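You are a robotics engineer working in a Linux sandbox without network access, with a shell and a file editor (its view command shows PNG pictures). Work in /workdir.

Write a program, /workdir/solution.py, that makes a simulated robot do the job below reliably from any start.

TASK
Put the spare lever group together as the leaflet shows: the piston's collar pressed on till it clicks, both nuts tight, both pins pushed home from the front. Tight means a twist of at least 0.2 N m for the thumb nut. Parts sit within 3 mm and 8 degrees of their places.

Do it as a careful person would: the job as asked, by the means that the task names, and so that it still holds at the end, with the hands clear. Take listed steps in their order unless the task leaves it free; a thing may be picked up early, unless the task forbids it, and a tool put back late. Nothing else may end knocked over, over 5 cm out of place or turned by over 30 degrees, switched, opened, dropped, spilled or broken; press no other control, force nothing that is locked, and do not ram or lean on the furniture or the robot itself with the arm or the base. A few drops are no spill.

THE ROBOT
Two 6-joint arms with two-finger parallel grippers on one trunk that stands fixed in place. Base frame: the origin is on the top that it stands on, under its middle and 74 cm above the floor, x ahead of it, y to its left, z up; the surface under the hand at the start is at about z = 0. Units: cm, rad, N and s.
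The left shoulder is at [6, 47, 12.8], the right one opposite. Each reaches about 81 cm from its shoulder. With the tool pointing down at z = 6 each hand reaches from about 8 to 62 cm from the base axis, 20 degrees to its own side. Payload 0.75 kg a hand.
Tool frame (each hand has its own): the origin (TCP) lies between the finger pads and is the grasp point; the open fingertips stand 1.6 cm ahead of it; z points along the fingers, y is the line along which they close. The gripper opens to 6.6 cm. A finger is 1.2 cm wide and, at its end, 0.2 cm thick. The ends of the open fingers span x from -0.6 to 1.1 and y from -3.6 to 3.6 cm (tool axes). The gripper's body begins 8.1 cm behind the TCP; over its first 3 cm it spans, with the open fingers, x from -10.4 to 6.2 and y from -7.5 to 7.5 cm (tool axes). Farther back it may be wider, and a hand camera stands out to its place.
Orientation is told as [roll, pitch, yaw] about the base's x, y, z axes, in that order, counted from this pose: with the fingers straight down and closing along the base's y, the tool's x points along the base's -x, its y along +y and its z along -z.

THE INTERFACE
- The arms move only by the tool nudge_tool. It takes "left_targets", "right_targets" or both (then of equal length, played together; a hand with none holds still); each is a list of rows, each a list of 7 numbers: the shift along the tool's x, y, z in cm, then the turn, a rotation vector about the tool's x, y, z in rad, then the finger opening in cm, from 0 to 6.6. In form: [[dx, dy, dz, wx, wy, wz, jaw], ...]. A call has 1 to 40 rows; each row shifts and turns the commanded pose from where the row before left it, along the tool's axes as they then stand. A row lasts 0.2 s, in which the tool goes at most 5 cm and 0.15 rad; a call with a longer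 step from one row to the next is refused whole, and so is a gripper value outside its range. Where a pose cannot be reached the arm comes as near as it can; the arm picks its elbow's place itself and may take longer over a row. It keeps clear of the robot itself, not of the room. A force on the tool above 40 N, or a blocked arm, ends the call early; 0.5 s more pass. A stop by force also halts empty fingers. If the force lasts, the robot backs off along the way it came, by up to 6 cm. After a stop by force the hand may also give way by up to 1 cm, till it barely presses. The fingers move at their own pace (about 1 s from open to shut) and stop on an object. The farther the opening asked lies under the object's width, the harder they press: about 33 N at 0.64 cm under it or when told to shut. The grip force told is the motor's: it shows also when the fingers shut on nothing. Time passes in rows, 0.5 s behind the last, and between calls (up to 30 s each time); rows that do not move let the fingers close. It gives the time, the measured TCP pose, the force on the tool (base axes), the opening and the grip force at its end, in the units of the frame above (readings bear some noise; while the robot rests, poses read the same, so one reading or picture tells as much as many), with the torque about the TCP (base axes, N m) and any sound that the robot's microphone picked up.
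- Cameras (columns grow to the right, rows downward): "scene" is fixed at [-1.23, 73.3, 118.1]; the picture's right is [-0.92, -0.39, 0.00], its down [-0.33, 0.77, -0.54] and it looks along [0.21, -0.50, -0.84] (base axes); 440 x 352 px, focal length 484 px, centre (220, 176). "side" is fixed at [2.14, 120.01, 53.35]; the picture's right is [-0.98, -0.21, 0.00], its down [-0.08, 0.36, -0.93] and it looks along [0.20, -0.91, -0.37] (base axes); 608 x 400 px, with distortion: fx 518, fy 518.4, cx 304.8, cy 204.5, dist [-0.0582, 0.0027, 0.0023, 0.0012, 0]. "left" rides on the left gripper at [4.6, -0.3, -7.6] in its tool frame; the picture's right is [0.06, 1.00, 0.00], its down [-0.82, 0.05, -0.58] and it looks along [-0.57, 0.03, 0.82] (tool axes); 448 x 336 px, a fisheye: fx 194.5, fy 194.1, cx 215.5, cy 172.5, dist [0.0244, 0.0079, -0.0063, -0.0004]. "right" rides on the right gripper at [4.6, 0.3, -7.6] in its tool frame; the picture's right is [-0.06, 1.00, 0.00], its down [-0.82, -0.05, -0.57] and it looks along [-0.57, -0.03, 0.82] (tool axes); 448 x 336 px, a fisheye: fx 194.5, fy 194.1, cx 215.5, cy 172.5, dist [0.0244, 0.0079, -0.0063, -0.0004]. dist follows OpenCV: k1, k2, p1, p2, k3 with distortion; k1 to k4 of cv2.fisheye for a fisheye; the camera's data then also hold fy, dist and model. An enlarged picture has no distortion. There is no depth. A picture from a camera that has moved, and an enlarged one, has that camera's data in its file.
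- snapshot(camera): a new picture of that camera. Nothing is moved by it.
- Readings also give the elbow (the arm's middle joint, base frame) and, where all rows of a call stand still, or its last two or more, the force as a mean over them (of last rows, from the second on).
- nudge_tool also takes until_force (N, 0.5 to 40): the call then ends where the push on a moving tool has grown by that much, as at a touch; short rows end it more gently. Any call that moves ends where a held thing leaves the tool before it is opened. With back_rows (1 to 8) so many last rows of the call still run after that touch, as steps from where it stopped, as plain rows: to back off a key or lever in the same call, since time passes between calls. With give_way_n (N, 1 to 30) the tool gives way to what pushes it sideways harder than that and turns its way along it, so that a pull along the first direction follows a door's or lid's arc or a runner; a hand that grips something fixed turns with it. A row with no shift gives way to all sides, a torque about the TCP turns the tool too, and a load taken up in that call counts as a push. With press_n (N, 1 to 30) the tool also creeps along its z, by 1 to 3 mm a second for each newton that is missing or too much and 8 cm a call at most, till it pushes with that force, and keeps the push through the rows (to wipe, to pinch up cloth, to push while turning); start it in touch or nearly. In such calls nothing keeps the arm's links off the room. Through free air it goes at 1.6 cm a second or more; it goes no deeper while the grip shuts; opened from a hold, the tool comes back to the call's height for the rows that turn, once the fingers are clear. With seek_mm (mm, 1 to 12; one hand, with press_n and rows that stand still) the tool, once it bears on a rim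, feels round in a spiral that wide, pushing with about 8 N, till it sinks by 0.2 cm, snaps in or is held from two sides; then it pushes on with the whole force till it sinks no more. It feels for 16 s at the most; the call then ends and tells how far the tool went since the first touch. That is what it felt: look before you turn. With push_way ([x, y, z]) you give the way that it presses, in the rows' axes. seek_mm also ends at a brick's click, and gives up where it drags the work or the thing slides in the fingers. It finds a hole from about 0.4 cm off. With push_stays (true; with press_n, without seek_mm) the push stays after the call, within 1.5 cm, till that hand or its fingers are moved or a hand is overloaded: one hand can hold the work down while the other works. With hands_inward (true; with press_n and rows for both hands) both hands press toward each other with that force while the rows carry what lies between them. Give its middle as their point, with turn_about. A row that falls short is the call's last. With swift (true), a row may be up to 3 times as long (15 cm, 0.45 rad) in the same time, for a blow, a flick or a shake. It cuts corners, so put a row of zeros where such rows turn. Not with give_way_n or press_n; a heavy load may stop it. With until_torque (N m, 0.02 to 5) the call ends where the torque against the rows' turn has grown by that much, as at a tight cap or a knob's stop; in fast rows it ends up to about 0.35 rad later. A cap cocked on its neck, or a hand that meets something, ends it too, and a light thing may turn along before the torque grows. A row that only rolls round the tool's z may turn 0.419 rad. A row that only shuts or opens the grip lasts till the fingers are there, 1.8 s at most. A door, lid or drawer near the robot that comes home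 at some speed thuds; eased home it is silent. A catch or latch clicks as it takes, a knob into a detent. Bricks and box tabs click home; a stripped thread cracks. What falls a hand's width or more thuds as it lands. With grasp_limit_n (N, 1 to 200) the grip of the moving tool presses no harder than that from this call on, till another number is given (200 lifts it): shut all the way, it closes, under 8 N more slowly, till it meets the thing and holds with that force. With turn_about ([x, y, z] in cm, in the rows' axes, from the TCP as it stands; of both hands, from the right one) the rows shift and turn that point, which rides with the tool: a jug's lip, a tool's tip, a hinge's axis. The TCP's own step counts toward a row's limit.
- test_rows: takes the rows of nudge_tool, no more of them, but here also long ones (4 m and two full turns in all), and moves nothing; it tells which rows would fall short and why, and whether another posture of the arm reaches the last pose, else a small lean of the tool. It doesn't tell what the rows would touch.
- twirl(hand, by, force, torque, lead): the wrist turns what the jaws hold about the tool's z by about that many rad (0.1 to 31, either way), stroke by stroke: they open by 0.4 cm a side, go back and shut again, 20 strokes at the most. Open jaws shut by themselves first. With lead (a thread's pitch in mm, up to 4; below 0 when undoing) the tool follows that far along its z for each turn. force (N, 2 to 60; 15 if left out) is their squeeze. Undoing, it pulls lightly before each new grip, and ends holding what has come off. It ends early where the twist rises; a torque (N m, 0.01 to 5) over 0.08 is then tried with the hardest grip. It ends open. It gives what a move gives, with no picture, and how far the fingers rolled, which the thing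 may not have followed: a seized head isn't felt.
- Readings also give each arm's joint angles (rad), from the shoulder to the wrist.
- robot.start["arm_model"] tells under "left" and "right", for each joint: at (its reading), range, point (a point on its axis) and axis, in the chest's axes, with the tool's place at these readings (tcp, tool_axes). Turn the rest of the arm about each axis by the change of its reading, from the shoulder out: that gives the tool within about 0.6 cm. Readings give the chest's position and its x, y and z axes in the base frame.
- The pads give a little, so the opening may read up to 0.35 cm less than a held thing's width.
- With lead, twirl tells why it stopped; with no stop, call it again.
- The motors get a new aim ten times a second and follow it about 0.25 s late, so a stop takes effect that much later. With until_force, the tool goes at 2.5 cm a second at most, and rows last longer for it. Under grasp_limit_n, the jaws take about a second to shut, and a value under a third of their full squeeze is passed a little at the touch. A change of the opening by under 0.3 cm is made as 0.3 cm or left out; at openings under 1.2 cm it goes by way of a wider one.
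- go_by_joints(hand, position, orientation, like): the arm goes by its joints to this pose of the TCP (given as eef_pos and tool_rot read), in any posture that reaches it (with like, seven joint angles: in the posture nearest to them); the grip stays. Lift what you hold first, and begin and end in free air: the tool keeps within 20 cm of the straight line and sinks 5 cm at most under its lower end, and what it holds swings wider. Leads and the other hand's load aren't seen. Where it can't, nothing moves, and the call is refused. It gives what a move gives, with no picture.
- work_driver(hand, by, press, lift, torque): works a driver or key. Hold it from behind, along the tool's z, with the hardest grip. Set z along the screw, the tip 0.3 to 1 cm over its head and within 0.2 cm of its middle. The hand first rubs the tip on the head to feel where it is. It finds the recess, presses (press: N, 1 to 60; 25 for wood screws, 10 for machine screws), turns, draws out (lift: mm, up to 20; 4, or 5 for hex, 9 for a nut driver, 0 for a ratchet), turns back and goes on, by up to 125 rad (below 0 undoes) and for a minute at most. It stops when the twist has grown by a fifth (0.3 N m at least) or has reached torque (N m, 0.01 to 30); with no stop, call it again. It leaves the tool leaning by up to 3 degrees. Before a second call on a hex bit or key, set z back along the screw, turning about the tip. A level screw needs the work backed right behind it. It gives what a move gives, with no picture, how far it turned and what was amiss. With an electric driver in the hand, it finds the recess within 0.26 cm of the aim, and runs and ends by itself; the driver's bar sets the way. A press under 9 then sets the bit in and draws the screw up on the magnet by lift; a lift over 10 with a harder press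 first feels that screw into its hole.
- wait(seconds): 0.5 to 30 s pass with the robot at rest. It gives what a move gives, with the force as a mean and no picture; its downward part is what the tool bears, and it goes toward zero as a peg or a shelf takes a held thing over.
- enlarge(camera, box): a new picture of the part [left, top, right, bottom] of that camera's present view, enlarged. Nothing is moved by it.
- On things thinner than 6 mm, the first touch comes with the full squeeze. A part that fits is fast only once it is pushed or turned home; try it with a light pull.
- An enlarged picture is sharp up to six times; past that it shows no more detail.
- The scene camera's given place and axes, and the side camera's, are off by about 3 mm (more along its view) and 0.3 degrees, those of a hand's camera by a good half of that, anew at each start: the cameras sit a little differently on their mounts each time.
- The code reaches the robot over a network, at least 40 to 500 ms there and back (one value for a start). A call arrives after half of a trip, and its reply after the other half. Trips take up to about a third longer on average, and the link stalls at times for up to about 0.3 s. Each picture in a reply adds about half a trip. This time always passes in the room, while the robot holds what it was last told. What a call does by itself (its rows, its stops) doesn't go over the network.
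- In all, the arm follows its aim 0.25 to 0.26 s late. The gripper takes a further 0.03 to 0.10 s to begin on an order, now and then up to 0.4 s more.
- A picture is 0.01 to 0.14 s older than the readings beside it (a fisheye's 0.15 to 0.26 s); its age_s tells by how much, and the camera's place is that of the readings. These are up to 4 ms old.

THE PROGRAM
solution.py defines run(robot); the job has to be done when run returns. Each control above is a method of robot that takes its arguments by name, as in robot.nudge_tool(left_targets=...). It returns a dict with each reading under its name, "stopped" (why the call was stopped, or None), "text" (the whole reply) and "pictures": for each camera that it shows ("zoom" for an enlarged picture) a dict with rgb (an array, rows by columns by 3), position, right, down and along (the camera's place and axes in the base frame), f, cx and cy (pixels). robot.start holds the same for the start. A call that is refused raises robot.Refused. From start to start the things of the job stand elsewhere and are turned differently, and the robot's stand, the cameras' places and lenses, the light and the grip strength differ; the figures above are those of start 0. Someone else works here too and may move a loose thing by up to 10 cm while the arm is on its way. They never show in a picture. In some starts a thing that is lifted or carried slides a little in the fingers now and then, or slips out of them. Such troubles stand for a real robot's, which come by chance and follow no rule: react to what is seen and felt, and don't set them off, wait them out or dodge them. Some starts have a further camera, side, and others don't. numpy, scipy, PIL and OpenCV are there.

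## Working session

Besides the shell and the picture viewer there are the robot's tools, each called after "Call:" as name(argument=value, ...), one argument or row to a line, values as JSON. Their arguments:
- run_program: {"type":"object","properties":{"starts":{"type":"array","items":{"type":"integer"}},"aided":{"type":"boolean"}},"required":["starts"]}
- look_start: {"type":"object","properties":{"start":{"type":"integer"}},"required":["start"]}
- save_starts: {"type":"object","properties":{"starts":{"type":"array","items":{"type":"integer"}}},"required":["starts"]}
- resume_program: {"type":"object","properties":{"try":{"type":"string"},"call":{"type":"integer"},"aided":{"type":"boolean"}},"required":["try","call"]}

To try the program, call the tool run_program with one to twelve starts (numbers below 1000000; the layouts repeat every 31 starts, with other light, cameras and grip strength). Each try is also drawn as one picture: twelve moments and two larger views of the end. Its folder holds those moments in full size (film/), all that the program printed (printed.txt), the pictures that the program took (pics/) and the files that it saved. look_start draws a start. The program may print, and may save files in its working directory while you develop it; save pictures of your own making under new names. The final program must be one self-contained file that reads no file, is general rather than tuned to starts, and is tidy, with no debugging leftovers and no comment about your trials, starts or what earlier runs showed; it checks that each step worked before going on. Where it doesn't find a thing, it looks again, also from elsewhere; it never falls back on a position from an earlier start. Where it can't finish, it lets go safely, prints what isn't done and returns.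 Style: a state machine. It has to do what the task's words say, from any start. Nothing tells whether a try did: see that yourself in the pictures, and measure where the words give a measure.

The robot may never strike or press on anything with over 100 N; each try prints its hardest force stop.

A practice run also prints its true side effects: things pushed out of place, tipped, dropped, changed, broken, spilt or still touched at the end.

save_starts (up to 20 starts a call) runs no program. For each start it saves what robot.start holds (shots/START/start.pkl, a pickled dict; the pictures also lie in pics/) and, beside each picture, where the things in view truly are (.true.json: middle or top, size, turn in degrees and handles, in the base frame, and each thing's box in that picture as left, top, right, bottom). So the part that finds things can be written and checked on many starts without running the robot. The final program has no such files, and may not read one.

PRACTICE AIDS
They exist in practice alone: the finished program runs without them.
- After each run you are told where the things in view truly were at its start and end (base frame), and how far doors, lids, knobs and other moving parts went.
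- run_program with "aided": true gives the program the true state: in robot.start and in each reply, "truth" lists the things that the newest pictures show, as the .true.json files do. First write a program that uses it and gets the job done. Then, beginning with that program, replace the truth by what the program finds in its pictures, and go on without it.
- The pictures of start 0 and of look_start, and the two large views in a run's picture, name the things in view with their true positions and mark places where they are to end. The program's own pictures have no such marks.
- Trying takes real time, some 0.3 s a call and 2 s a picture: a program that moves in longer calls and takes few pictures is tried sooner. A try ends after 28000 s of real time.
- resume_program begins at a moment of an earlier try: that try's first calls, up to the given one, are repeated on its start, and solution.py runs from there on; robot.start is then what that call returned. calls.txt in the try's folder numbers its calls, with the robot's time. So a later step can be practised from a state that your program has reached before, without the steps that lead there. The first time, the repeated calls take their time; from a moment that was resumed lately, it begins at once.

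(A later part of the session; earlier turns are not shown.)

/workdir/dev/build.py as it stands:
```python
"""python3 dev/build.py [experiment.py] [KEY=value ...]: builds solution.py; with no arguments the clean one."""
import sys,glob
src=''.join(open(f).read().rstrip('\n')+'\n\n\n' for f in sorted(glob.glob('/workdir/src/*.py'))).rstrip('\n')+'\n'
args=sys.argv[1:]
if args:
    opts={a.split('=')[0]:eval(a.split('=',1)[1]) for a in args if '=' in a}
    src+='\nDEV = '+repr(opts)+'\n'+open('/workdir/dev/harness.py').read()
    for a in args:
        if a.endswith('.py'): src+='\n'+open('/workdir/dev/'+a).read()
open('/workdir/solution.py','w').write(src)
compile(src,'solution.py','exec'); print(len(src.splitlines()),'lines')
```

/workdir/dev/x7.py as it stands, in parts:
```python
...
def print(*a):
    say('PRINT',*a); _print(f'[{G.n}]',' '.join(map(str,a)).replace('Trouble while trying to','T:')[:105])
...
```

```bash
cd /workdir; grep -E "PLAN|BLIND|see pin|STATE" runs/103_start211/log.txt | cut -c1-150 | awk '$1>975' | head -40; python3 dev/build.py x7.py tries=5 draw=0; python3 -c "print([(s,s%31) for s in (304,335,366,299,292,313,306,300,296,310,316,311)])"
```

```text
 982 1624.7  STATE check | put a pin in | real 53 cpu 5
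 983 1624.7  BLIND
 989 1630.2    see pin OK score 0.65 n 117 chi 2.8 off [ 0.06 -0.06  0.09] [-0.  -2.4  1.1] sd 0.24 err [-0.   -0.07 -0.07] tilt 86.2/94 yaw -101.6/-7
 990 1632.7  STATE fetch | put a pin in | real 58 cpu 7
 997 1650.7      see pin OK score 0.49 n 128 chi 8.8 off [-0.03  0.06 -0.01] [-2.1 -0.2  0.2] sd 0.12 err [ 0.02 -0.22 -0.05] tilt 89.5/91 yaw -59.9/-
 999 1653.5      see pin OK score 0.53 n 158 chi 6.5 off [ 0.03  0.03 -0.02] [-1.8  0.2 -0. ] sd 0.11 err [-0.01 -0.2  -0.04] tilt 89.2/91 yaw -59.9/-
1010 1666.8      see pin OK score 0.47 n 73 chi 1.0 off [-0.02  0.02  0.11] [ 2.2 -0.3  0.1] sd 0.16 err [ 0.14 -0.14 -0.07] tilt 92.9/89 yaw -149.2/-
1013 1670.2      see pin OK score 0.56 n 105 chi 0.5 off [-0.    0.    0.07] [-1.3  0.1  0. ] sd 0.13 err [ 0.16 -0.16 -0.15] tilt 90.2/91 yaw -149.8/
1017 1674.9      see pin OK score 0.55 n 123 chi 0.2 off [-0.   -0.02  0.03] [ 1.   0.1 -0.2] sd 0.12 err [ 0.14 -0.15 -0.19] tilt 91.2/90 yaw -149.9/
1020 1679.2     see pin OK score 0.46 n 206 chi 0.1 off [-0.   -0.01  0.02] [ 0.1 -0.2  0. ] sd 0.08 err [ 0.18 -0.08 -0.21] tilt 91.6/90 yaw -150.8/-
1020 1679.2  PLAN right cost 4.82 grip 0.95 home
1020 1679.2  STATE fit | put a pin in | real 84 cpu 12
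1025 1694.0     see pin OK score 0.56 n 206 chi 0.2 off [-0.01  0.01  0.02] [-0.1 -0.1  0.1] sd 0.07 err [-0.06  0.02 -0.05] tilt 88.7/91 yaw -101.6/3
1028 1696.3     see pin OK score 0.56 n 207 chi 0.1 off [ 0.    0.01 -0.01] [-0.1  0.1 -0.1] sd 0.07 err [-0.02  0.1  -0.07] tilt 88.7/91 yaw -101.4/3
1040 1710.3     see pin OK score 0.57 n 206 chi 0.1 off [ 0.   -0.01  0.01] [ 0.5  0.2 -0.1] sd 0.13 err [-0.05 -0.02 -0.02] tilt 88.7/91 yaw -102.0/3
1051 1726.1  STATE check | put a pin in | real 131 cpu 14
1052 1726.1  BLIND
1058 1732.5    see pin OK score 0.69 n 116 chi 5.4 off [ 0.04 -0.07  0.17] [ 0.9 -3.1  2.1] sd 0.22 err [-0.07 -0.09 -0.04] tilt 85.3/94 yaw -101.6/45
1059 1735.0  STATE fasten | push a pin home | real 136 cpu 15
1066 1743.2     see pin OK score 0.63 n 118 chi 6.0 off [ 0.02 -0.05  0.19] [ 0.2  0.1 -0.1] sd 0.20 err [-0.11 -0.02 -0.05] tilt 85.4/94 yaw -101.5/4
1075 1755.0     see pin OK score 0.65 n 118 chi 0.1 off [-0.01 -0.01 -0.  ] [ 1.2 -0.1  0. ] sd 0.20 err [-0.09 -0.01 -0.04] tilt 85.4/94 yaw -102.6/4
1084 1766.0     see pin OK score 0.65 n 119 chi 0.2 off [ 0.01 -0.01  0.02] [-0.2 -0.   0. ] sd 0.20 err [-0.11  0.   -0.05] tilt 85.3/94 yaw -102.5/4
1094 1779.0     see pin OK score 0.74 n 99 chi 0.6 off [-0.01  0.    0.06] [ 0.3 -0.2  0.2] sd 0.20 err [-0.15  0.05 -0.03] tilt 85.1/94 yaw -102.7/47
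1095 1782.2  STATE fasten | push a pin home | real 169 cpu 17
1102 1789.8     see pin OK score 0.65 n 117 chi 0.4 off [-0.   -0.01  0.04] [ 1.8 -0.7  0.3] sd 0.23 err [-0.02 -0.09 -0.06] tilt 85.6/94 yaw -103.1/4
1115 1805.9     see pin OK score 0.69 n 121 chi 0.2 off [0.   0.02 0.05] [-1.7  0.4 -0.1] sd 0.23 err [-0.07 -0.09 -0.06] tilt 85.9/94 yaw -101.5/52.0
1116 1808.4  STATE finish | push a pin home | real 186 cpu 19
3157 lines
[(304, 25), (335, 25), (366, 25), (299, 20), (292, 13), (313, 3), (306, 27), (300, 21), (296, 17), (310, 0), (316, 6), (311, 1)]
```

Call:
run_program(
  starts=[304,335,366,299,292,313,306,300,296,310,316,311],
  aided=true,
)

```text
start 304: the program ran to its end; ended at 1605 s after 1034 calls; force stops 0; side effects: none; picture: runs/104_start304/film.png
truly, at the start (base frame, cm): spare group head middle [46.1, 2.4, 7.9], turned 91.0 degrees; cylinder liner middle [30.1, -3.8, 3.2], turned 19.0 degrees; piston middle [45.8, 25.0, 6.4], turned -109.0 degrees; piston seal middle [23.2, 25.9, 0.4], turned 177.0 degrees; piston seal middle [20.9, 3.6, 0.4], turned 124.0 degrees; spacer ring middle [43.3, 17.8, 0.4], turned 10.0 degrees; cylinder cover middle [24.6, -28.6, 2.3], turned -60.0 degrees; hand lever middle [37.9, -28.6, 3.9], turned -60.0 degrees; cross pin middle [31.8, -35.4, 3.4], turned -60.0 degrees; cross pin middle [34.3, -39.7, 3.4], turned -60.0 degrees; piston collar middle [34.4, 13.0, 0.8], turned 103.0 degrees; thumb nut middle [23.0, -39.9, 1.6], turned -60.0 degrees; thumb nut middle [26.0, -45.1, 1.6], turned -60.0 degrees; parts board middle [30.0, -33.0, 2.4], turned -60.0 degrees; mill crank middle [41.6, 39.2, 16.3], turned -90.0 degrees; lever group leaflet middle [64.6, -6.4, 13.3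], turned -91.0 degrees
truly, at the end (base frame, cm): spare group head middle [44.4, -0.3, 7.9], turned 79.0 degrees; cylinder liner middle [43.6, -4.1, 6.4], turned 8.0 degrees; piston middle [43.6, -4.1, 9.4], turned 78.0 degrees; piston seal middle [43.6, -4.1, 5.8], turned 84.0 degrees; piston seal middle [43.5, -4.1, 4.2], turned 67.0 degrees; spacer ring middle [43.5, -4.1, 5.0], turned -33.0 degrees; cylinder cover middle [43.6, -4.1, 10.1], turned 78.0 degrees; hand lever middle [44.6, 1.2, 14.8], turned 79.0 degrees; cross pin middle [43.0, -8.9, 14.8], turned -65.0 degrees; cross pin middle [44.0, -4.2, 14.8], turned -27.0 degrees; piston collar middle [43.6, -4.1, 7.1], turned 105.0 degrees; thumb nut middle [48.1, -5.1, 11.4], turned 70.0 degrees; thumb nut middle [39.1, -3.3, 11.4], turned -130.0 degrees; crank nut middle [41.6, 43.4, 16.3], turned -90.0 degrees; mill hopper middle [41.6, 43.4, 11.5], turned -90.0 degrees; scrap tray middle [26.6, 50.4, 1.0], turned -90.0 degrees
[117] T: put the liner in: the liner is not where it was
[1034] The lever group is put together.
calls 1034 t 1604.9 real 1103 cpu 101

start 335: the program ran to its end; ended at 1640 s after 1039 calls; force stops 0; side effects: none; picture: runs/104_start335/film.png
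truly, at the start (base frame, cm): spare group head middle [46.1, 2.4, 7.9], turned 91.0 degrees; cylinder liner middle [30.1, -3.8, 3.2], turned 19.0 degrees; piston middle [45.8, 25.0, 6.4], turned -109.0 degrees; piston seal middle [23.2, 25.9, 0.4], turned 177.0 degrees; piston seal middle [20.9, 3.6, 0.4], turned 124.0 degrees; spacer ring middle [43.3, 17.8, 0.4], turned 10.0 degrees; cylinder cover middle [24.6, -28.6, 2.3], turned -60.0 degrees; hand lever middle [37.9, -28.6, 3.9], turned -60.0 degrees; cross pin middle [31.8, -35.4, 3.4], turned -60.0 degrees; cross pin middle [34.3, -39.7, 3.4], turned -60.0 degrees; piston collar middle [34.4, 13.0, 0.8], turned 103.0 degrees; thumb nut middle [23.0, -39.9, 1.6], turned -60.0 degrees; thumb nut middle [26.0, -45.1, 1.6], turned -60.0 degrees; parts board middle [30.0, -33.0, 2.4], turned -60.0 degrees; mill crank middle [41.6, 39.2, 16.3], turned -90.0 degrees; lever group leaflet middle [64.6, -6.4, 13.3], turned -91.0 degrees
truly, at the end (base frame, cm): spare group head middle [44.3, -0.2, 7.9], turned 79.0 degrees; cylinder liner middle [43.6, -4.1, 6.4], turned 11.0 degrees; piston middle [43.5, -4.1, 9.4], turned 79.0 degrees; piston seal middle [43.5, -4.1, 5.8], turned 66.0 degrees; cylinder cover middle [43.5, -4.1, 10.1], turned 79.0 degrees; hand lever middle [44.5, 1.2, 14.8], turned 79.0 degrees; cross pin middle [43.0, -8.9, 14.8], turned -74.0 degrees; cross pin middle [43.9, -4.2, 14.8], turned 49.0 degrees; piston collar middle [43.5, -4.1, 7.1], turned 117.0 degrees; thumb nut middle [48.1, -5.1, 11.4], turned 92.0 degrees; thumb nut middle [39.0, -3.3, 11.4], turned -84.0 degrees; crank nut middle [41.6, 43.4, 16.3], turned -90.0 degrees; mill crank middle [41.6, 39.2, 16.3], turned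 -90.0 degrees; mill hopper middle [41.6, 43.4, 11.5], turned -90.0 degrees; ring burr middle [41.6, 43.4, 8.0], turned -90.0 degrees; cone burr middle [41.6, 43.4, 8.6], turned -90.0 degrees
[239] T: put the first seal on: the seal is not seen in the liner
[306] T: put the spacer ring on: the spacer ring is not seen in the liner
[942] T: put a pin in: the pin does not come out
[1039] The lever group is put together.
calls 1039 t 1639.9 real 1110 cpu 105

start 366: the program ran to its end; ended at 1757 s after 1046 calls; force stops 0; side effects: none; picture: runs/104_start366/film.png
truly, at the start (base frame, cm): spare group head middle [46.1, 2.4, 7.9], turned 91.0 degrees; cylinder liner middle [30.1, -3.8, 3.2], turned 19.0 degrees; piston middle [45.8, 25.0, 6.4], turned -109.0 degrees; piston seal middle [23.2, 25.9, 0.4], turned 177.0 degrees; piston seal middle [20.9, 3.6, 0.4], turned 124.0 degrees; spacer ring middle [43.3, 17.8, 0.4], turned 10.0 degrees; cylinder cover middle [24.6, -28.6, 2.3], turned -60.0 degrees; hand lever middle [37.8, -28.6, 3.9], turned -60.0 degrees; cross pin middle [31.8, -35.4, 3.4], turned -60.0 degrees; cross pin middle [34.3, -39.7, 3.4], turned -60.0 degrees; piston collar middle [34.4, 13.0, 0.8], turned 103.0 degrees; thumb nut middle [23.0, -39.9, 1.6], turned -60.0 degrees; thumb nut middle [26.0, -45.1, 1.6], turned -60.0 degrees; crank nut middle [41.6, 43.4, 16.3], turned -90.0 degrees; mill crank middle [41.6, 39.2, 16.3], turned -90.0 degrees; mill hopper middle [41.6, 43.4, 11.5], turned -90.0 degrees
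truly, at the end (base frame, cm): spare group head middle [44.1, -0.4, 7.9], turned 78.0 degrees; cylinder liner middle [43.3, -4.3, 6.4], turned 10.0 degrees; piston middle [43.4, -4.3, 9.4], turned 78.0 degrees; piston seal middle [43.3, -4.3, 5.8], turned 92.0 degrees; spacer ring middle [43.3, -4.2, 5.0], turned -31.0 degrees; cylinder cover middle [43.3, -4.3, 10.1], turned 78.0 degrees; hand lever middle [44.4, 1.0, 14.8], turned 78.0 degrees; cross pin middle [42.8, -9.1, 14.8], turned 79.0 degrees; cross pin middle [43.7, -4.4, 14.8], turned 40.0 degrees; piston collar middle [43.4, -4.3, 7.1], turned 124.0 degrees; thumb nut middle [38.8, -3.4, 11.4], turned 17.0 degrees; thumb nut middle [47.8, -5.3, 11.4], turned 145.0 degrees; crank nut middle [41.6, 43.4, 16.3], turned -90.0 degrees; mill crank middle [41.6, 39.2, 16.3], turned -90.0 degrees; mill hopper middle [41.6, 43.4, 11.5], turned -90.0 degrees; ring burr middle [41.6, 43.4, 8.0], turned -90.0 degrees
[277] T: put the spacer ring on: the spacer ring is not seen in the liner
[1046] The lever group is put together.
calls 1046 t 1757.2 real 1169 cpu 102

start 299: the program ran to its end; ended at 1337 s after 819 calls; force stops 0; side effects: none; picture: runs/104_start299/film.png
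truly, at the start (base frame, cm): spare group head middle [21.5, 3.7, 7.9], turned -75.0 degrees; cylinder liner middle [32.3, 29.1, 3.2], turned -88.0 degrees; piston middle [47.2, 26.7, 6.4], turned -85.0 degrees; piston seal middle [46.4, 9.0, 0.4], turned 91.0 degrees; piston seal middle [41.4, -2.0, 0.4], turned -14.0 degrees; spacer ring middle [16.1, 26.2, 0.4], turned 98.0 degrees; cylinder cover middle [32.5, -18.1, 2.3], turned -89.0 degrees; hand lever middle [44.1, -24.5, 3.9], turned -89.0 degrees; cross pin middle [35.5, -27.5, 3.4], turned -89.0 degrees; cross pin middle [35.6, -32.5, 3.4], turned -89.0 degrees; piston collar middle [38.5, 10.5, 0.8], turned -89.0 degrees; thumb nut middle [25.6, -27.1, 1.6], turned -89.0 degrees; thumb nut middle [25.7, -33.1, 1.6], turned -89.0 degrees; mill crank middle [41.6, 49.2, 16.3], turned -90.0 degrees; crank nut middle [41.6, 53.4, 16.3], turned -90.0 degrees; mill hopper middle [41.6, 53.4, 11.5], turned -90.0 degrees
truly, at the end (base frame, cm): spare group head middle [21.5, 3.7, 7.9], turned -75.0 degrees; cylinder liner middle [20.5, 7.6, 6.4], turned -102.0 degrees; piston middle [20.5, 7.6, 9.4], turned -74.0 degrees; piston seal middle [20.5, 7.5, 4.2], turned 103.0 degrees; piston seal middle [20.5, 7.6, 5.8], turned -1.0 degrees; spacer ring middle [20.5, 7.6, 5.0], turned 106.0 degrees; cylinder cover middle [20.5, 7.5, 10.1], turned -75.0 degrees; hand lever middle [22.0, 2.4, 14.8], turned -74.0 degrees; cross pin middle [18.8, 12.1, 14.8], turned -71.0 degrees; cross pin middle [20.1, 7.4, 14.8], turned -74.0 degrees; piston collar middle [20.5, 7.6, 7.1], turned -121.0 degrees; thumb nut middle [16.0, 6.4, 11.4], turned 175.0 degrees; thumb nut middle [24.9, 8.8, 11.4], turned 88.0 degrees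; mill crank middle [41.6, 49.2, 16.3], turned -90.0 degrees; crank nut middle [41.6, 53.4, 16.3], turned -90.0 degrees; mill hopper middle [41.6, 53.4, 11.5], turned -90.0 degrees
[819] The lever group is put together.
calls 819 t 1337.3 real 939 cpu 90

start 292: the program ran to its end; ended at 1438 s after 832 calls; force stops 0; side effects: none; picture: runs/104_start292/film.png
truly, at the start (base frame, cm): spare group head middle [40.4, -1.2, 7.9], turned -140.0 degrees; cylinder liner middle [20.6, 3.1, 3.2], turned -57.0 degrees; piston middle [47.5, 25.6, 6.4], turned -84.0 degrees; piston seal middle [38.3, 35.8, 0.4], turned -99.0 degrees; piston seal middle [23.2, 31.4, 0.4], turned 175.0 degrees; spacer ring middle [46.4, 17.0, 0.4], turned 76.0 degrees; cylinder cover middle [24.3, -21.4, 2.3], turned -95.0 degrees; hand lever middle [35.2, -28.9, 3.9], turned -95.0 degrees; cross pin middle [26.4, -31.1, 3.4], turned -95.0 degrees; cross pin middle [26.0, -36.1, 3.4], turned -95.0 degrees; piston collar middle [35.0, 19.5, 0.8], turned 141.0 degrees; thumb nut middle [16.6, -29.8, 1.6], turned -95.0 degrees; thumb nut middle [16.1, -35.8, 1.6], turned -95.0 degrees; crank nut middle [41.6, 48.4, 16.3], turned -90.0 degrees; mill crank middle [41.6, 44.2, 16.3], turned -90.0 degrees; mill hopper middle [41.6, 48.4, 11.5], turned -90.0 degrees
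truly, at the end (base frame, cm): spare group head middle [40.4, -1.2, 7.9], turned -140.0 degrees; cylinder liner middle [43.5, 1.3, 6.4], turned -28.0 degrees; piston middle [43.5, 1.4, 9.4], turned -140.0 degrees; piston seal middle [43.4, 1.4, 4.2], turned 108.0 degrees; piston seal middle [43.4, 1.4, 5.8], turned -8.0 degrees; spacer ring middle [43.5, 1.4, 5.0], turned 112.0 degrees; cylinder cover middle [43.5, 1.4, 10.1], turned 40.0 degrees; hand lever middle [39.3, -2.2, 14.8], turned -140.0 degrees; cross pin middle [46.8, 4.7, 14.8], turned -130.0 degrees; cross pin middle [43.2, 1.7, 14.8], turned -131.0 degrees; piston collar middle [43.5, 1.4, 7.1], turned 45.0 degrees; thumb nut middle [40.5, 4.9, 11.4], turned -107.0 degrees; thumb nut middle [46.4, -2.1, 11.4], turned 46.0 degrees; crank nut middle [41.6, 48.4, 16.3], turned -90.0 degrees; mill crank middle [41.6, 44.2, 16.3], turned -90.0 degrees; mill hopper middle [41.6, 48.4, 11.5], turned -90.0 degrees
[832] The lever group is put together.
calls 832 t 1437.4 real 930 cpu 96

start 313: the program ran to its end; ended at 1569 s after 870 calls; force stops 0; side effects: none; picture: runs/104_start313/film.png
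truly, at the start (base frame, cm): spare group head middle [36.1, -8.2, 7.9], turned -179.0 degrees; cylinder liner middle [37.7, 19.5, 3.2], turned 19.0 degrees; piston middle [47.2, 18.3, 6.4], turned -106.0 degrees; piston seal middle [18.4, 26.0, 0.4], turned -177.0 degrees; piston seal middle [25.3, 3.7, 0.4], turned -72.0 degrees; spacer ring middle [45.9, 10.0, 0.4], turned -158.0 degrees; cylinder cover middle [27.8, -27.5, 2.3], turned -93.0 degrees; hand lever middle [39.0, -34.7, 3.9], turned -93.0 degrees; cross pin middle [30.2, -37.1, 3.4], turned -93.0 degrees; cross pin middle [30.0, -42.1, 3.4], turned -93.0 degrees; piston collar middle [38.9, 2.8, 0.8], turned -80.0 degrees; thumb nut middle [20.4, -36.2, 1.6], turned -93.0 degrees; thumb nut middle [19.3, -43.9, 1.6], turned -27.0 degrees; crank nut middle [41.6, 43.4, 16.3], turned -90.0 degrees; mill crank middle [41.6, 39.2, 16.3], turned -90.0 degrees; mill hopper middle [41.6, 43.4, 11.5], turned -90.0 degrees
truly, at the end (base frame, cm): spare group head middle [36.1, -8.2, 7.9], turned -179.0 degrees; cylinder liner middle [40.1, -8.1, 6.4], turned -112.0 degrees; piston middle [40.1, -8.1, 9.4], turned -179.0 degrees; piston seal middle [40.1, -8.1, 5.8], turned 92.0 degrees; piston seal middle [40.1, -8.1, 4.2], turned -135.0 degrees; spacer ring middle [40.0, -8.1, 5.0], turned 136.0 degrees; cylinder cover middle [40.1, -8.1, 10.1], turned -179.0 degrees; hand lever middle [34.7, -8.3, 14.8], turned -179.0 degrees; cross pin middle [44.9, -7.6, 14.8], turned -117.0 degrees; cross pin middle [40.1, -7.7, 14.8], turned -29.0 degrees; piston collar middle [40.1, -8.1, 7.1], turned -18.0 degrees; thumb nut middle [40.2, -12.8, 11.4], turned -115.0 degrees; thumb nut middle [40.0, -3.6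, 11.4], turned -21.0 degrees; crank nut middle [41.6, 43.4, 16.3], turned -90.0 degrees; mill crank middle [41.6, 39.2, 16.3], turned -90.0 degrees; mill hopper middle [41.6, 43.4, 11.5], turned -90.0 degrees
[870] The lever group is put together.
calls 870 t 1569.0 real 1036 cpu 94

start 306: the program ran to its end; ended at 1663 s after 954 calls; force stops 0; side effects: none; picture: runs/104_start306/film.png
truly, at the start (base frame, cm): spare group head middle [27.1, -0.5, 7.9], turned 177.0 degrees; cylinder liner middle [41.5, 16.3, 3.2], turned 63.0 degrees; piston middle [42.5, 25.5, 6.4], turned -111.0 degrees; piston seal middle [23.5, 39.2, 0.4], turned -142.0 degrees; piston seal middle [16.3, 16.6, 0.4], turned -166.0 degrees; spacer ring middle [30.7, 26.1, 0.4], turned 108.0 degrees; cylinder cover middle [25.3, -17.4, 2.3], turned -88.0 degrees; hand lever middle [37.0, -23.6, 3.9], turned -88.0 degrees; cross pin middle [28.4, -26.8, 3.4], turned -88.0 degrees; cross pin middle [28.6, -31.8, 3.4], turned -88.0 degrees; piston collar middle [30.9, 12.6, 0.8], turned 46.0 degrees; thumb nut middle [19.6, -25.0, 1.6], turned 177.0 degrees; thumb nut middle [20.0, -34.3, 1.6], turned -102.0 degrees; lever group leaflet middle [59.2, 3.4, 13.3], turned -90.0 degrees; parts board middle [28.0, -23.8, 2.4], turned -88.0 degrees; mill crank middle [36.6, 49.2, 16.3], turned -90.0 degrees
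truly, at the end (base frame, cm): spare group head middle [27.1, -0.5, 7.9], turned 177.0 degrees; cylinder liner middle [31.0, -0.7, 6.4], turned 79.0 degrees; piston middle [31.0, -0.7, 9.4], turned 177.0 degrees; piston seal middle [31.0, -0.7, 4.2], turned 67.0 degrees; piston seal middle [31.0, -0.7, 5.8], turned -101.0 degrees; spacer ring middle [31.1, -0.7, 5.0], turned 53.0 degrees; cylinder cover middle [31.0, -0.7, 10.1], turned 177.0 degrees; hand lever middle [25.7, -0.5, 14.8], turned 177.0 degrees; cross pin middle [35.9, -0.5, 14.8], turned -179.0 degrees; cross pin middle [31.1, -0.3, 14.8], turned 174.0 degrees; piston collar middle [31.0, -0.7, 7.1], turned 33.0 degrees; thumb nut middle [30.8, -5.3, 11.4], turned 113.0 degrees; thumb nut middle [31.3, 3.9, 11.4], turned -112.0 degrees; mill crank middle [36.6, 49.2, 16.3], turned -90.0 degrees; crank nut middle [36.6, 53.4, 16.3], turned -90.0 degrees; mill hopper middle [36.6, 53.4, 11.5], turned -90.0 degrees
[211] T: put the spacer ring on: the spacer ring is not where it was
[954] The lever group is put together.
calls 954 t 1662.7 real 1054 cpu 102

start 300: the program ran to its end; ended at 1623 s after 889 calls; force stops 0; side effects: none; picture: runs/104_start300/film.png
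truly, at the start (base frame, cm): spare group head middle [23.9, 7.1, 7.9], turned -67.0 degrees; cylinder liner middle [40.7, 23.8, 3.2], turned -110.0 degrees; piston middle [46.0, 35.6, 6.4], turned -65.0 degrees; piston seal middle [7.4, 21.1, 0.4], turned 35.0 degrees; piston seal middle [33.7, 33.7, 0.4], turned 7.0 degrees; spacer ring middle [38.4, 15.4, 0.4], turned -96.0 degrees; cylinder cover middle [34.0, -15.7, 2.3], turned -83.0 degrees; hand lever middle [46.2, -20.9, 3.9], turned -83.0 degrees; cross pin middle [37.9, -24.8, 3.4], turned -83.0 degrees; cross pin middle [38.5, -29.8, 3.4], turned -83.0 degrees; piston collar middle [32.3, 26.8, 0.8], turned -108.0 degrees; thumb nut middle [28.0, -25.4, 1.6], turned -83.0 degrees; thumb nut middle [28.7, -31.4, 1.6], turned -83.0 degrees; parts board middle [37.2, -21.9, 2.4], turned -83.0 degrees; lever group leaflet middle [64.6, 1.7, 13.3], turned -90.0 degrees
truly, at the end (base frame, cm): spare group head middle [23.9, 7.0, 7.9], turned -67.0 degrees; cylinder liner middle [22.3, 10.7, 6.4], turned -115.0 degrees; piston middle [22.3, 10.7, 9.4], turned -67.0 degrees; piston seal middle [22.3, 10.7, 4.2], turned -164.0 degrees; piston seal middle [22.3, 10.7, 5.8], turned -2.0 degrees; spacer ring middle [22.3, 10.6, 5.0], turned -97.0 degrees; cylinder cover middle [22.3, 10.7, 10.1], turned 113.0 degrees; hand lever middle [24.4, 5.7, 14.8], turned -67.0 degrees; cross pin middle [20.0, 14.9, 14.8], turned -67.0 degrees; cross pin middle [21.9, 10.5, 14.8], turned -64.0 degrees; piston collar middle [22.3, 10.7, 7.1], turned -143.0 degrees; thumb nut middle [18.1, 8.9, 11.4], turned -88.0 degrees; thumb nut middle [26.5, 12.5, 11.4], turned 102.0 degrees; mill crank middle [41.6, 49.2, 16.3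], turned -90.0 degrees; crank nut middle [41.6, 53.4, 16.3], turned -90.0 degrees; mill hopper middle [41.6, 53.4, 11.5], turned -90.0 degrees
[338] T: put the cover on: the right arm stopped in row 4 (right hand): the held thing left the tool; the comma
[889] The lever group is put together.
calls 889 t 1622.6 real 1073 cpu 107

start 296: the program ran to its end; ended at 1622 s after 851 calls; force stops 0; side effects: none; picture: runs/104_start296/film.png
truly, at the start (base frame, cm): spare group head middle [22.6, 3.9, 7.9], turned 92.0 degrees; cylinder liner middle [41.3, 14.6, 3.2], turned -15.0 degrees; piston middle [43.5, 29.8, 6.4], turned -131.0 degrees; piston seal middle [4.6, 12.2, 0.4], turned 91.0 degrees; piston seal middle [12.6, 32.6, 0.4], turned -155.0 degrees; spacer ring middle [22.5, 19.1, 0.4], turned -83.0 degrees; cylinder cover middle [21.5, -19.0, 2.3], turned -87.0 degrees; hand lever middle [33.4, -24.9, 3.9], turned -87.0 degrees; cross pin middle [24.9, -28.3, 3.4], turned -87.0 degrees; cross pin middle [25.2, -33.3, 3.4], turned -87.0 degrees; piston collar middle [30.6, 21.3, 0.8], turned -120.0 degrees; thumb nut middle [15.0, -28.4, 1.6], turned -87.0 degrees; thumb nut middle [15.6, -36.2, 1.6], turned 148.0 degrees; crank nut middle [36.6, 48.4, 16.3], turned -90.0 degrees; mill crank middle [36.6, 44.2, 16.3], turned -90.0 degrees; mill hopper middle [36.6, 48.4, 11.5], turned -90.0 degrees
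truly, at the end (base frame, cm): spare group head middle [22.6, 3.9, 7.9], turned 92.0 degrees; cylinder liner middle [22.8, 0.0, 6.4], turned -26.0 degrees; piston middle [22.8, 0.0, 9.4], turned 92.0 degrees; piston seal middle [22.8, 0.0, 4.2], turned 112.0 degrees; piston seal middle [22.8, 0.0, 5.8], turned -5.0 degrees; spacer ring middle [22.7, 0.0, 5.0], turned -65.0 degrees; cylinder cover middle [22.8, 0.0, 10.1], turned -88.0 degrees; hand lever middle [22.6, 5.3, 14.8], turned 92.0 degrees; cross pin middle [23.3, -4.8, 14.8], turned 91.0 degrees; cross pin middle [23.2, -0.1, 14.8], turned 91.0 degrees; piston collar middle [22.8, 0.0, 7.1], turned -148.0 degrees; thumb nut middle [27.4, 0.1, 11.4], turned 120.0 degrees; thumb nut middle [18.2, -0.2, 11.4], turned 57.0 degrees; crank nut middle [36.6, 48.4, 16.3], turned -90.0 degrees; mill crank middle [36.6, 44.2, 16.3], turned -90.0 degrees; mill hopper middle [36.6, 48.4, 11.5], turned -90.0 degrees
[784] T: put a pin in: no way to lift the pin
[851] The lever group is put together.
calls 851 t 1621.5 real 1028 cpu 87

start 310: the program ran to its end; ended at 1803 s after 866 calls; force stops 0; side effects: none; picture: runs/104_start310/film.png
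truly, at the start (base frame, cm): spare group head middle [27.0, 6.0, 7.9], turned 89.0 degrees; cylinder liner middle [47.2, 15.1, 3.2], turned 58.0 degrees; piston middle [42.8, 34.7, 6.4], turned -104.0 degrees; piston seal middle [23.0, 31.2, 0.4], turned -112.0 degrees; piston seal middle [28.5, 39.6, 0.4], turned -136.0 degrees; spacer ring middle [39.2, 6.1, 0.4], turned 13.0 degrees; cylinder cover middle [29.2, -18.7, 2.3], turned -63.0 degrees; hand lever middle [42.4, -19.5, 3.9], turned -63.0 degrees; cross pin middle [36.0, -26.0, 3.4], turned -63.0 degrees; cross pin middle [38.2, -30.4, 3.4], turned -63.0 degrees; piston collar middle [34.5, 25.3, 0.8], turned -52.0 degrees; thumb nut middle [26.9, -29.9, 1.6], turned -63.0 degrees; thumb nut middle [31.8, -35.2, 1.6], turned 98.0 degrees; parts board middle [34.3, -23.4, 2.4], turned -63.0 degrees; lever group leaflet middle [64.3, 2.2, 13.3], turned -91.0 degrees
truly, at the end (base frame, cm): spare group head middle [27.0, 5.9, 7.9], turned 89.0 degrees; cylinder liner middle [26.9, 2.0, 6.4], turned 58.0 degrees; piston middle [27.0, 2.0, 9.4], turned 88.0 degrees; piston seal middle [27.0, 2.0, 5.8], turned 57.0 degrees; spacer ring middle [27.0, 2.0, 5.0], turned 72.0 degrees; cylinder cover middle [27.0, 2.0, 10.1], turned 89.0 degrees; hand lever middle [27.1, 7.3, 14.8], turned 88.0 degrees; cross pin middle [27.3, -2.9, 14.8], turned 90.0 degrees; cross pin middle [27.4, 1.9, 14.8], turned 81.0 degrees; piston collar middle [27.0, 2.0, 7.1], turned -82.0 degrees; thumb nut middle [31.6, 1.8, 11.4], turned 171.0 degrees; thumb nut middle [22.4, 2.0, 11.4], turned -177.0 degrees; mill crank middle [41.6, 49.2, 16.3], turned -90.0 degrees; crank nut middle [41.6, 53.4, 16.3], turned -90.0 degrees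; mill hopper middle [41.6, 53.4, 11.5], turned -90.0 degrees; ring burr middle [41.6, 53.4, 8.0], turned -90.0 degrees
[168] T: put the first seal on: the seal is not where it was
[720] T: put a pin in: the pin is not where it was
[866] The lever group is put together.
calls 866 t 1802.4 real 1046 cpu 87

start 316: the program ran to its end; ended at 1483 s after 865 calls; force stops 0; side effects: none; picture: runs/104_start316/film.png
truly, at the start (base frame, cm): spare group head middle [23.3, -0.9, 7.9], turned -154.0 degrees; cylinder liner middle [38.3, 18.1, 3.2], turned 11.0 degrees; piston middle [42.7, 27.5, 6.4], turned -118.0 degrees; piston seal middle [15.1, 18.6, 0.4], turned 135.0 degrees; piston seal middle [41.1, -0.8, 0.4], turned 45.0 degrees; spacer ring middle [25.9, 31.8, 0.4], turned 49.0 degrees; cylinder cover middle [22.0, -18.7, 2.3], turned -96.0 degrees; hand lever middle [32.8, -26.4, 3.9], turned -96.0 degrees; cross pin middle [23.9, -28.4, 3.4], turned -96.0 degrees; cross pin middle [23.4, -33.4, 3.4], turned -96.0 degrees; piston collar middle [25.2, 15.9, 0.8], turned -120.0 degrees; thumb nut middle [14.2, -26.9, 1.6], turned -96.0 degrees; thumb nut middle [13.6, -32.9, 1.6], turned -96.0 degrees; crank nut middle [36.6, 48.4, 16.3], turned -90.0 degrees; mill crank middle [36.6, 44.2, 16.3], turned -90.0 degrees; mill hopper middle [36.6, 48.4, 11.5], turned -90.0 degrees
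truly, at the end (base frame, cm): spare group head middle [23.3, -0.9, 7.9], turned -154.0 degrees; cylinder liner middle [27.0, 0.8, 6.4], turned -143.0 degrees; piston middle [26.9, 0.8, 9.4], turned -154.0 degrees; piston seal middle [26.9, 0.8, 4.2], turned -155.0 degrees; cylinder cover middle [26.9, 0.8, 10.1], turned -155.0 degrees; hand lever middle [22.1, -1.5, 14.8], turned -154.0 degrees; cross pin middle [31.1, 3.2, 14.8], turned -151.0 degrees; cross pin middle [26.7, 1.2, 14.8], turned -146.0 degrees; piston collar middle [26.9, 0.8, 7.1], turned -83.0 degrees; thumb nut middle [28.9, -3.3, 11.4], turned -105.0 degrees; thumb nut middle [25.0, 5.0, 11.4], turned 43.0 degrees; crank nut middle [36.6, 48.4, 16.3], turned -90.0 degrees; mill crank middle [36.6, 44.2, 16.3], turned -90.0 degrees; mill hopper middle [36.6, 48.4, 11.5], turned -90.0 degrees; ring burr middle [36.6, 48.4, 8.0], turned -90.0 degrees; coffee mill middle [36.6, 48.4, 8.2], turned -90.0 degrees
[220] T: put the spacer ring on: no way to lift the spacer ring
[865] The lever group is put together.
calls 865 t 1483.4 real 969 cpu 84

start 311: the program ran to its end; ended at 1436 s after 892 calls; force stops 0; side effects: none; picture: runs/104_start311/film.png
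truly, at the start (base frame, cm): spare group head middle [23.4, 8.9, 7.9], turned -102.0 degrees; cylinder liner middle [47.9, 23.4, 3.2], turned -120.0 degrees; piston middle [44.1, 35.9, 6.4], turned -99.0 degrees; piston seal middle [35.8, 41.3, 0.4], turned -61.0 degrees; piston seal middle [41.5, 12.2, 0.4], turned -153.0 degrees; spacer ring middle [25.0, 39.7, 0.4], turned 92.0 degrees; cylinder cover middle [36.4, -17.5, 2.3], turned -124.0 degrees; hand lever middle [42.3, -29.4, 3.9], turned -124.0 degrees; cross pin middle [33.5, -27.0, 3.4], turned -124.0 degrees; cross pin middle [30.7, -31.1, 3.4], turned -124.0 degrees; piston collar middle [37.1, 26.4, 0.8], turned -92.0 degrees; thumb nut middle [25.6, -21.1, 1.6], turned -124.0 degrees; thumb nut middle [20.6, -26.3, 1.6], turned 165.0 degrees; parts board middle [34.8, -24.3, 2.4], turned -124.0 degrees; lever group leaflet middle [64.2, 3.4, 13.3], turned -90.0 degrees; mill crank middle [41.6, 49.2, 16.3], turned -90.0 degrees
truly, at the end (base frame, cm): spare group head middle [23.4, 8.9, 7.9], turned -102.0 degrees; cylinder liner middle [24.3, 12.8, 6.4], turned -57.0 degrees; piston middle [24.2, 12.8, 9.4], turned -102.0 degrees; piston seal middle [24.2, 12.8, 5.8], turned -34.0 degrees; piston seal middle [24.3, 12.8, 4.2], turned -171.0 degrees; spacer ring middle [24.3, 12.8, 5.0], turned 99.0 degrees; cylinder cover middle [24.2, 12.8, 10.1], turned 78.0 degrees; hand lever middle [23.2, 7.6, 14.8], turned -102.0 degrees; cross pin middle [24.8, 17.6, 14.8], turned -93.0 degrees; cross pin middle [23.9, 12.9, 14.8], turned -97.0 degrees; piston collar middle [24.2, 12.8, 7.1], turned -117.0 degrees; thumb nut middle [19.8, 13.8, 11.4], turned -111.0 degrees; thumb nut middle [28.8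, 11.9, 11.4], turned -79.0 degrees; mill crank middle [41.6, 49.2, 16.3], turned -90.0 degrees; crank nut middle [41.6, 53.4, 16.3], turned -90.0 degrees; mill hopper middle [41.6, 53.4, 11.5], turned -90.0 degrees
[141] T: put the piston in: the left arm stopped in row 6 (left hand): the held thing left the tool; the comman
[892] The lever group is put together.
calls 892 t 1436.0 real 1021 cpu 113
```

```bash
cd /workdir; awk '$1>=712 && $1<=740' runs/104_start310/log.txt | cut -c1-170 | grep -v "nudge\|park\|travel\|rate " | head -40; echo ------; awk '$1>=778 && $1<=800' runs/104_start296/log.txt | cut -c1-170 | grep -v "park\|travel" | head -40; echo -----; awk '$1>=212 && $1<=228' runs/104_start316/log.txt | cut -c1-170 | grep -v "park\|travel" | head -36; grep -h "PLAN" runs/104_start3{04,35,66}/log.txt | awk '$1>850' | cut -c1-80
```

```text
 712 1510.8  STATE check | put the lever on | real 917 cpu 71
 713 1510.8    see group head OK score 0.83 n 158 chi 0.9 off [ 0.04  0.01 -0.03] [ 0.  0. -0.] sd 0.07 err [ 0.01 -0.07  0.03] tilt 0.2/0 yaw 89.1/89.0 cpu 0.1
 713 1510.8    see lever OK score 0.70 n 491 chi 0.4 off [-0.01 -0.14  0.02] [-0.  -0.2  0.4] sd 0.28 err [-0.   -0.11 -0.1 ] tilt 0.4/0 yaw 88.7/88.0 cpu 0.4
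 713 1510.8  CHECKPOINT 16 713
 713 1510.8  STATE fetch | put a pin in | real 918 cpu 72
 713 1510.8  take(pin,_)
 714 1514.2   approach(right,_)
 715 1521.1     check_table(right)
 717 1524.4   sight(right,parts board)
 718 1524.4      see parts board OK score 0.75 n 536 chi 0.7 off [ 0.06 -0.05  0.03] [-0.1  0.  -0.1] sd 0.14 err [ 0.2  -0.02  0.  ] tilt 0.1/0 yaw -63.1/-63.0 cpu 0.2
 718 1524.4   sight(right,pin)
 719 1524.4      see pin REJECTED score 0.35 n 107 chi 2.6 off [ 0.01 -0.03 -0.06] [ 0.7 -0.1  0.5] sd 0.12 err [ 0.2   0.11 -0.04] tilt 90.0/91 yaw -63.0/-63.0 cpu 0.1
 720 1524.4      see pin REJECTED score 0.50 n 107 chi 6.8 off [ 0.01 -0.09  0.09] [ 1.  -0.2  0.5] sd 0.99 err [ 0.2   0.11 -0.04] tilt 90.0/91 yaw -63.0/-63.0 cpu 0.1
 720 1524.4  TRACE sight < take < fetch
 720 1524.4  CHECKPOINT t720 720
 720 1524.4  PRINT Trouble while trying to put a pin in: the pin is not where it was
 720 1524.4  STATE recover | put a pin in | real 924 cpu 73
 720 1524.4  check_load(left,_)
 720 1524.4  retreat(left)
 720 1524.4  check_load(right,_)
 720 1524.4  retreat(right)
 721 1528.8   withdraw(right,_)
 722 1531.0  STATE search | put a pin in | real 925 cpu 73
 722 1531.0  search()
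 724 1535.2   search_with(left)
 725 1535.2    seen_at_haunt(left,pin)
 725 1535.2     -> False
 725 1535.2    spot(left,pin,_)
 725 1535.2     -> False
 725 1535.2   search_with(right)
 726 1535.2    seen_at_haunt(right,pin)
 727 1535.2       see pin REJECTED score 0.59 n 73 chi 1.6 off [0.02 0.04 0.05] [ 1.2 -0.1  0.3] sd 0.20 err [ 0.2   0.11 -0.04] tilt 90.0/91 yaw -63.0/-63.0 cpu 0.1
 728 1535.2       see pin OK score 0.61 n 75 chi 2.4 off [ 0.01  0.02 -0.05] [7.  0.7 0.8] sd 0.99 err [0.18 0.11 0.07] tilt 83.3/91 yaw -63.2/-63.0 cpu 0.1
 728 1535.2     -> True
 728 1535.2  STATE fetch | put a pin in | real 929 cpu 73
 728 1535.2  take(pin,_)
 729 1541.1   approach(right,_)
 729 1541.1     check_table(right)
 731 1543.8   sight(right,parts board)
 732 1543.8      see parts board OK score 0.76 n 443 chi 0.2 off [-0.02 -0.01 -0.03] [-0.  -0.   0.1] sd 0.12 err [ 0.19 -0.01  0.  ] tilt 0.1/0 yaw -63.2/-63.0 cpu 0.2
------
 778 1489.2     . nudge r 3  pos [ 21.67 -33.27   4.71] F [ 0.2 -0.1 -0.4] M [ 0.   -0.07  0.09] w 1.32 5.3  
 778 1489.2     -> 0.08
 779 1489.2      see parts board OK score 0.76 n 214 chi 0.5 off [-0.02  0.01 -0.01] [-0.1 -0.1  0. ] sd 0.49 err [ 0.35  0.28 -0.01] tilt 0.1/0 yaw -85.9/-87.0 cpu 0.6
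 779 1489.2      see pin OK score 0.61 n 93 chi 0.4 off [-0.02 -0.01  0.  ] [-0.3  0.2 -0.7] sd 0.14 err [0.5  0.25 0.02] tilt 91.8/89 yaw -28.1/-87.0 cpu 0.0
 779 1489.2    ease(right,_,0.55)
 780 1491.7     . nudge r 3  pos [ 21.27 -33.17   4.71] F [ 1.7  1.1 -1. ] M [0.16 0.01 0.11] w 1.32 5.5  
 781 1493.1     . nudge r 3  pos [ 20.8  -33.28   4.69] F [-0.3 -3.5 -0.4] M [ 0.16 -0.03  0.08] w 1.32 5.4  
 782 1494.5     . nudge r 3  pos [ 20.38 -33.57   4.59] F [ 2.5  7.9 -2. ] M [-0.1   0.05 -0.09] w 1.32 5.3  
 782 1494.5     -> 0.09
 783 1494.5      see parts board OK score 0.72 n 194 chi 0.3 off [ 0.01 -0.03 -0.01] [-0.1 -0.1  0. ] sd 0.49 err [ 0.38  0.25 -0.01] tilt 0.1/0 yaw -86.0/-87.0 cpu 0.5
 783 1494.5      see pin OK score 0.68 n 107 chi 0.1 off [ 0.   -0.   -0.04] [ 0.4 -0.1  0.2] sd 0.14 err [ 0.52  0.21 -0.02] tilt 89.8/91 yaw -25.6/-86.0 cpu 0.1
 784 1497.2    . nudge r 4 {'grasp_limit_n': 200} pos [ 20.35 -33.56   4.59] F [-0.2  1.9 -0.4] M [-0.15 -0.02 -0.01] w 1.25 30.2  
 784 1497.2  TRACE take < fetch
 784 1497.2  CHECKPOINT t784 784
 784 1497.2  PRINT Trouble while trying to put a pin in: no way to lift the pin
 784 1497.2  STATE recover | put a pin in | real 977 cpu 81
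 784 1497.2  check_load(left,_)
 784 1497.2  retreat(left)
 784 1497.2  check_load(right,_)
 785 1498.7   . nudge r 3  pos [ 20.35 -33.56   4.59] F [-1.   1.3 -0.1] M [-0.12 -0.02 -0.09] w 1.25 29.7  
 785 1498.7  retreat(right)
 785 1498.7   withdraw(right,_)
 786 1500.7   . nudge r 6  pos [ 20.14 -33.71  10.12] F [ 1.9  0.4 -5.2] M [ 0.13 -0.04  0.12] w 1.25 29.8  
 786 1500.7  STATE fit | put a pin in | real 978 cpu 81
 786 1500.7  bring(right,_,_)
 786 1500.7   approach(right,_)
 787 1509.7     . nudge r 40  pos [27.56 -3.99 21.86] F [-7.3 -8.8 -3. ] M [-0.16 -0.02  0.05] w 1.25 30.1  
 788 1512.5     . nudge r 10  pos [29.39 -0.61 22.34] F [-5.2 -6.2 -2.1] M [-0.19  0.    0.13] w 1.25 29.9  
 788 1512.5     check_table(right)
 790 1514.4     . nudge r 3  pos [29.23 -0.7  18.85] F [ 9.1 10.8  1.5] M [-0.16  0.04  0.08] w 1.25 30.1  
 791 1514.4     see pin OK score 0.76 n 275 chi 0.7 off [ 0.    0.01 -0.07] [ 0.2 -0.1  0.3] sd 0.09 err [ 0.17  0.03 -0.08] tilt 89.7/90 yaw 152.9/92.0 cpu 0.1
 792 1514.4     see lever OK score 0.72 n 381 chi 0.5 off [-0.03 -0.02  0.04] [ 0.1 -0.1  0.1] sd 0.15 err [0.08 0.08 0.01] tilt 0.2/0 yaw 92.5/92.0 cpu 0.2
 792 1514.4     see group head OK score 0.66 n 174 chi 1.3 off [0.   0.05 0.01] [-0.   0.1 -0.1] sd 0.07 err [0.09 0.09 0.03] tilt 0.2/0 yaw 92.6/92.0 cpu 0.1
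 793 1518.0   . nudge r 6  pos [29.19 -0.64 15.56] F [2.1 2.8 2.8] M [-0.18  0.03  0.13] w 1.25 30.5  
 793 1518.0     settled across 0.22 along -0.07 turn 0.4 band [1.32 1.05 0.86 1.43 0.82 1.19]
 794 1518.0     see pin OK score 0.75 n 270 chi 0.1 off [ 0.01  0.   -0.  ] [-0.1 -0.1  0.2] sd 0.07 err [0.03 0.15 0.03] tilt 90.2/90 yaw 152.9/92.0 cpu 0.2
 795 1518.0     see lever OK score 0.78 n 457 chi 5.3 off [ 0.06 -0.06 -0.05] [0.1 0.  0. ] sd 0.05 err [0.06 0.09 0.01] tilt 0.2/0 yaw 92.5/92.0 cpu 0.1
 795 1518.0     see group head OK score 0.70 n 199 chi 1.3 off [ 0.03  0.01 -0.01] [-0.   0.1 -0.1] sd 0.05 err [0.08 0.1  0.03] tilt 0.2/0 yaw 92.6/92.0 cpu 0.1
 796 1521.0   . nudge r 3  pos [28.38 -0.68 15.96] F [ 9.  10.3  1. ] M [-0.17 -0.04  0.13] w 1.25 29.6  
 797 1522.2   . nudge r 2  pos [28.37 -0.8  15.82] F [-2.5 -2.9 -2.8] M [ 0.13 -0.01 -0.1 ] w 1.25 29.7  
-----
 213  301.5     . nudge l 4  pos [26.31 31.57 18.09] F [-4.9  2.9 -2.3] M [0.13 0.2  0.06] w 5.97 0.1  
 213  301.5   sight(left,spacer ring)
 214  301.5      see spacer ring OK score 0.67 n 416 chi 1.4 off [-0.01  0.03 -0.02] [-0.7  0.1  0.1] sd 0.15 err [0.44 0.15 0.02] tilt 0.2/0 yaw 0.0/49.0 cpu 0.1
 215  307.0   . nudge l 22  pos [26.2  31.5   3.14] F [0.4 0.5 2.7] M [0.15 0.11 0.04] w 5.97 0.1  
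 215  307.0     settled across 0.09 along -0.05 turn 0.3 band [0.79 0.92 0.95 0.86 1.13 0.63]
 215  307.0   sight(left,spacer ring)
 216  307.0      see spacer ring OK score 0.63 n 900 chi 0.4 off [ 0.01 -0.02 -0.01] [ 0.2 -0.3 -0.1] sd 0.12 err [0.44 0.16 0.02] tilt 0.2/0 yaw 0.0/49.0 cpu 0.2
 216  307.0     settled across 0.10 along -0.05 turn 0.3 band [0.79 0.92 0.95 0.86 1.13 0.63]
 216  307.0   ease(left,_,0.90)
 217  308.8    . nudge l 3  pos [26.16 31.53  2.61] F [ 0.6 -1.   4. ] M [0.13 0.19 0.04] w 5.97 0.1  
 218  310.1    . nudge l 3  pos [26.28 31.69  2.08] F [ 1.4 -1.7  3.6] M [0.09 0.2  0.  ] w 5.97 0.1  
 218  310.1    -> 0.08
 218  310.1     settled across 0.13 along 0.09 turn 0.2 band [0.79 0.92 0.95 0.86 1.13 0.63]
 219  310.9   . nudge l 1  pos [26.27 31.69  2.06] F [ 1.3 -1.2 -3. ] M [-0.13 -0.15 -0.05] w 5.97 0.0  
 220  312.7   . nudge l 1 {'grasp_limit_n': 200} pos [26.27 31.7   2.06] F [-0.3 -1.5  0. ] M [-0.08 -0.2  -0.03] w 4.52 32.8  
 220  312.7  TRACE take < fetch
 220  312.7  CHECKPOINT t220 220
 220  312.7  PRINT Trouble while trying to put the spacer ring on: no way to lift the spacer ring
 220  312.7  STATE recover | put the spacer ring on | real 337 cpu 40
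 220  312.7  check_load(left,_)
 221  314.1   . nudge l 3  pos [26.27 31.7   2.07] F [ 0.7 -1.7  0.2] M [-0.11 -0.13 -0.04] w 4.52 32.2  
 221  314.1  retreat(left)
 221  314.1   withdraw(left,_)
 222  316.0   . nudge l 6  pos [26.19 31.74  7.51] F [ 1.1  0.3 -6.5] M [-0.11 -0.2   0.01] w 4.52 32.8  
 222  316.0  check_load(right,_)
 222  316.0  retreat(right)
 222  316.0  STATE fit | put the spacer ring on | real 339 cpu 40
 222  316.0  bring(left,_,_)
 222  316.0   approach(left,_)
 223  324.6     . nudge l 39  pos [29.83  1.27 21.72] F [-6.3 13.1 -6.9] M [-0.22 -0.08 -0.03] w 4.52 32.1  
 223  324.6     check_table(left)
 225  326.4     . nudge l 4  pos [26.67  1.43 19.89] F [  6.4 -13.8   3.6] M [0.21 0.12 0.  ] w 4.52 32.8  
 226  326.4     see spacer ring OK score 0.80 n 642 chi 0.1 off [-0.01  0.01 -0.02] [ 0.  -0.2 -0.1] sd 0.13 err [0.79 0.1  0.02] tilt 0.3/1 yaw 161.2/-90.0 cpu 0.1
 226  326.4     see group head OK score 0.79 n 466 chi 0.7 off [ 0.06 -0.07 -0.05] [ 0.  -0.1  0.1] sd 0.17 err [0.8  0.05 0.04] tilt 0.2/0 yaw -154.0/-154.0 cpu 0.1
 226  326.4     see piston OK score 0.64 n 93 chi 0.9 off [-0.01 -0.01 -0.02] [-0.1  0.1 -0.3] sd 0.05 err [ 0.77  0.05 -0.01] tilt 0.2/0 yaw -150.8/-151.0 cpu 0.1
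 227  328.3   . nudge l 3  pos [26.7   1.32 18.56] F [  4.2 -13.3   2.4] M [0.25 0.02 0.03] w 4.52 32.9  
 878 1399.7  PLAN right cost 1.81 grip 0.84 home
 957 1506.0  PLAN right cost 3.38 grip 0.95 home
 880 1423.0  PLAN right cost 1.83 grip 0.84 home
 970 1545.5  PLAN right cost 3.77 grip 0.95 home
 884 1509.5  PLAN right cost 1.42 grip 1.14 home
 926 1578.2  PLAN right cost 1.07 grip 0.56 home
 976 1653.5  PLAN right cost 3.50 grip 0.95 home
```

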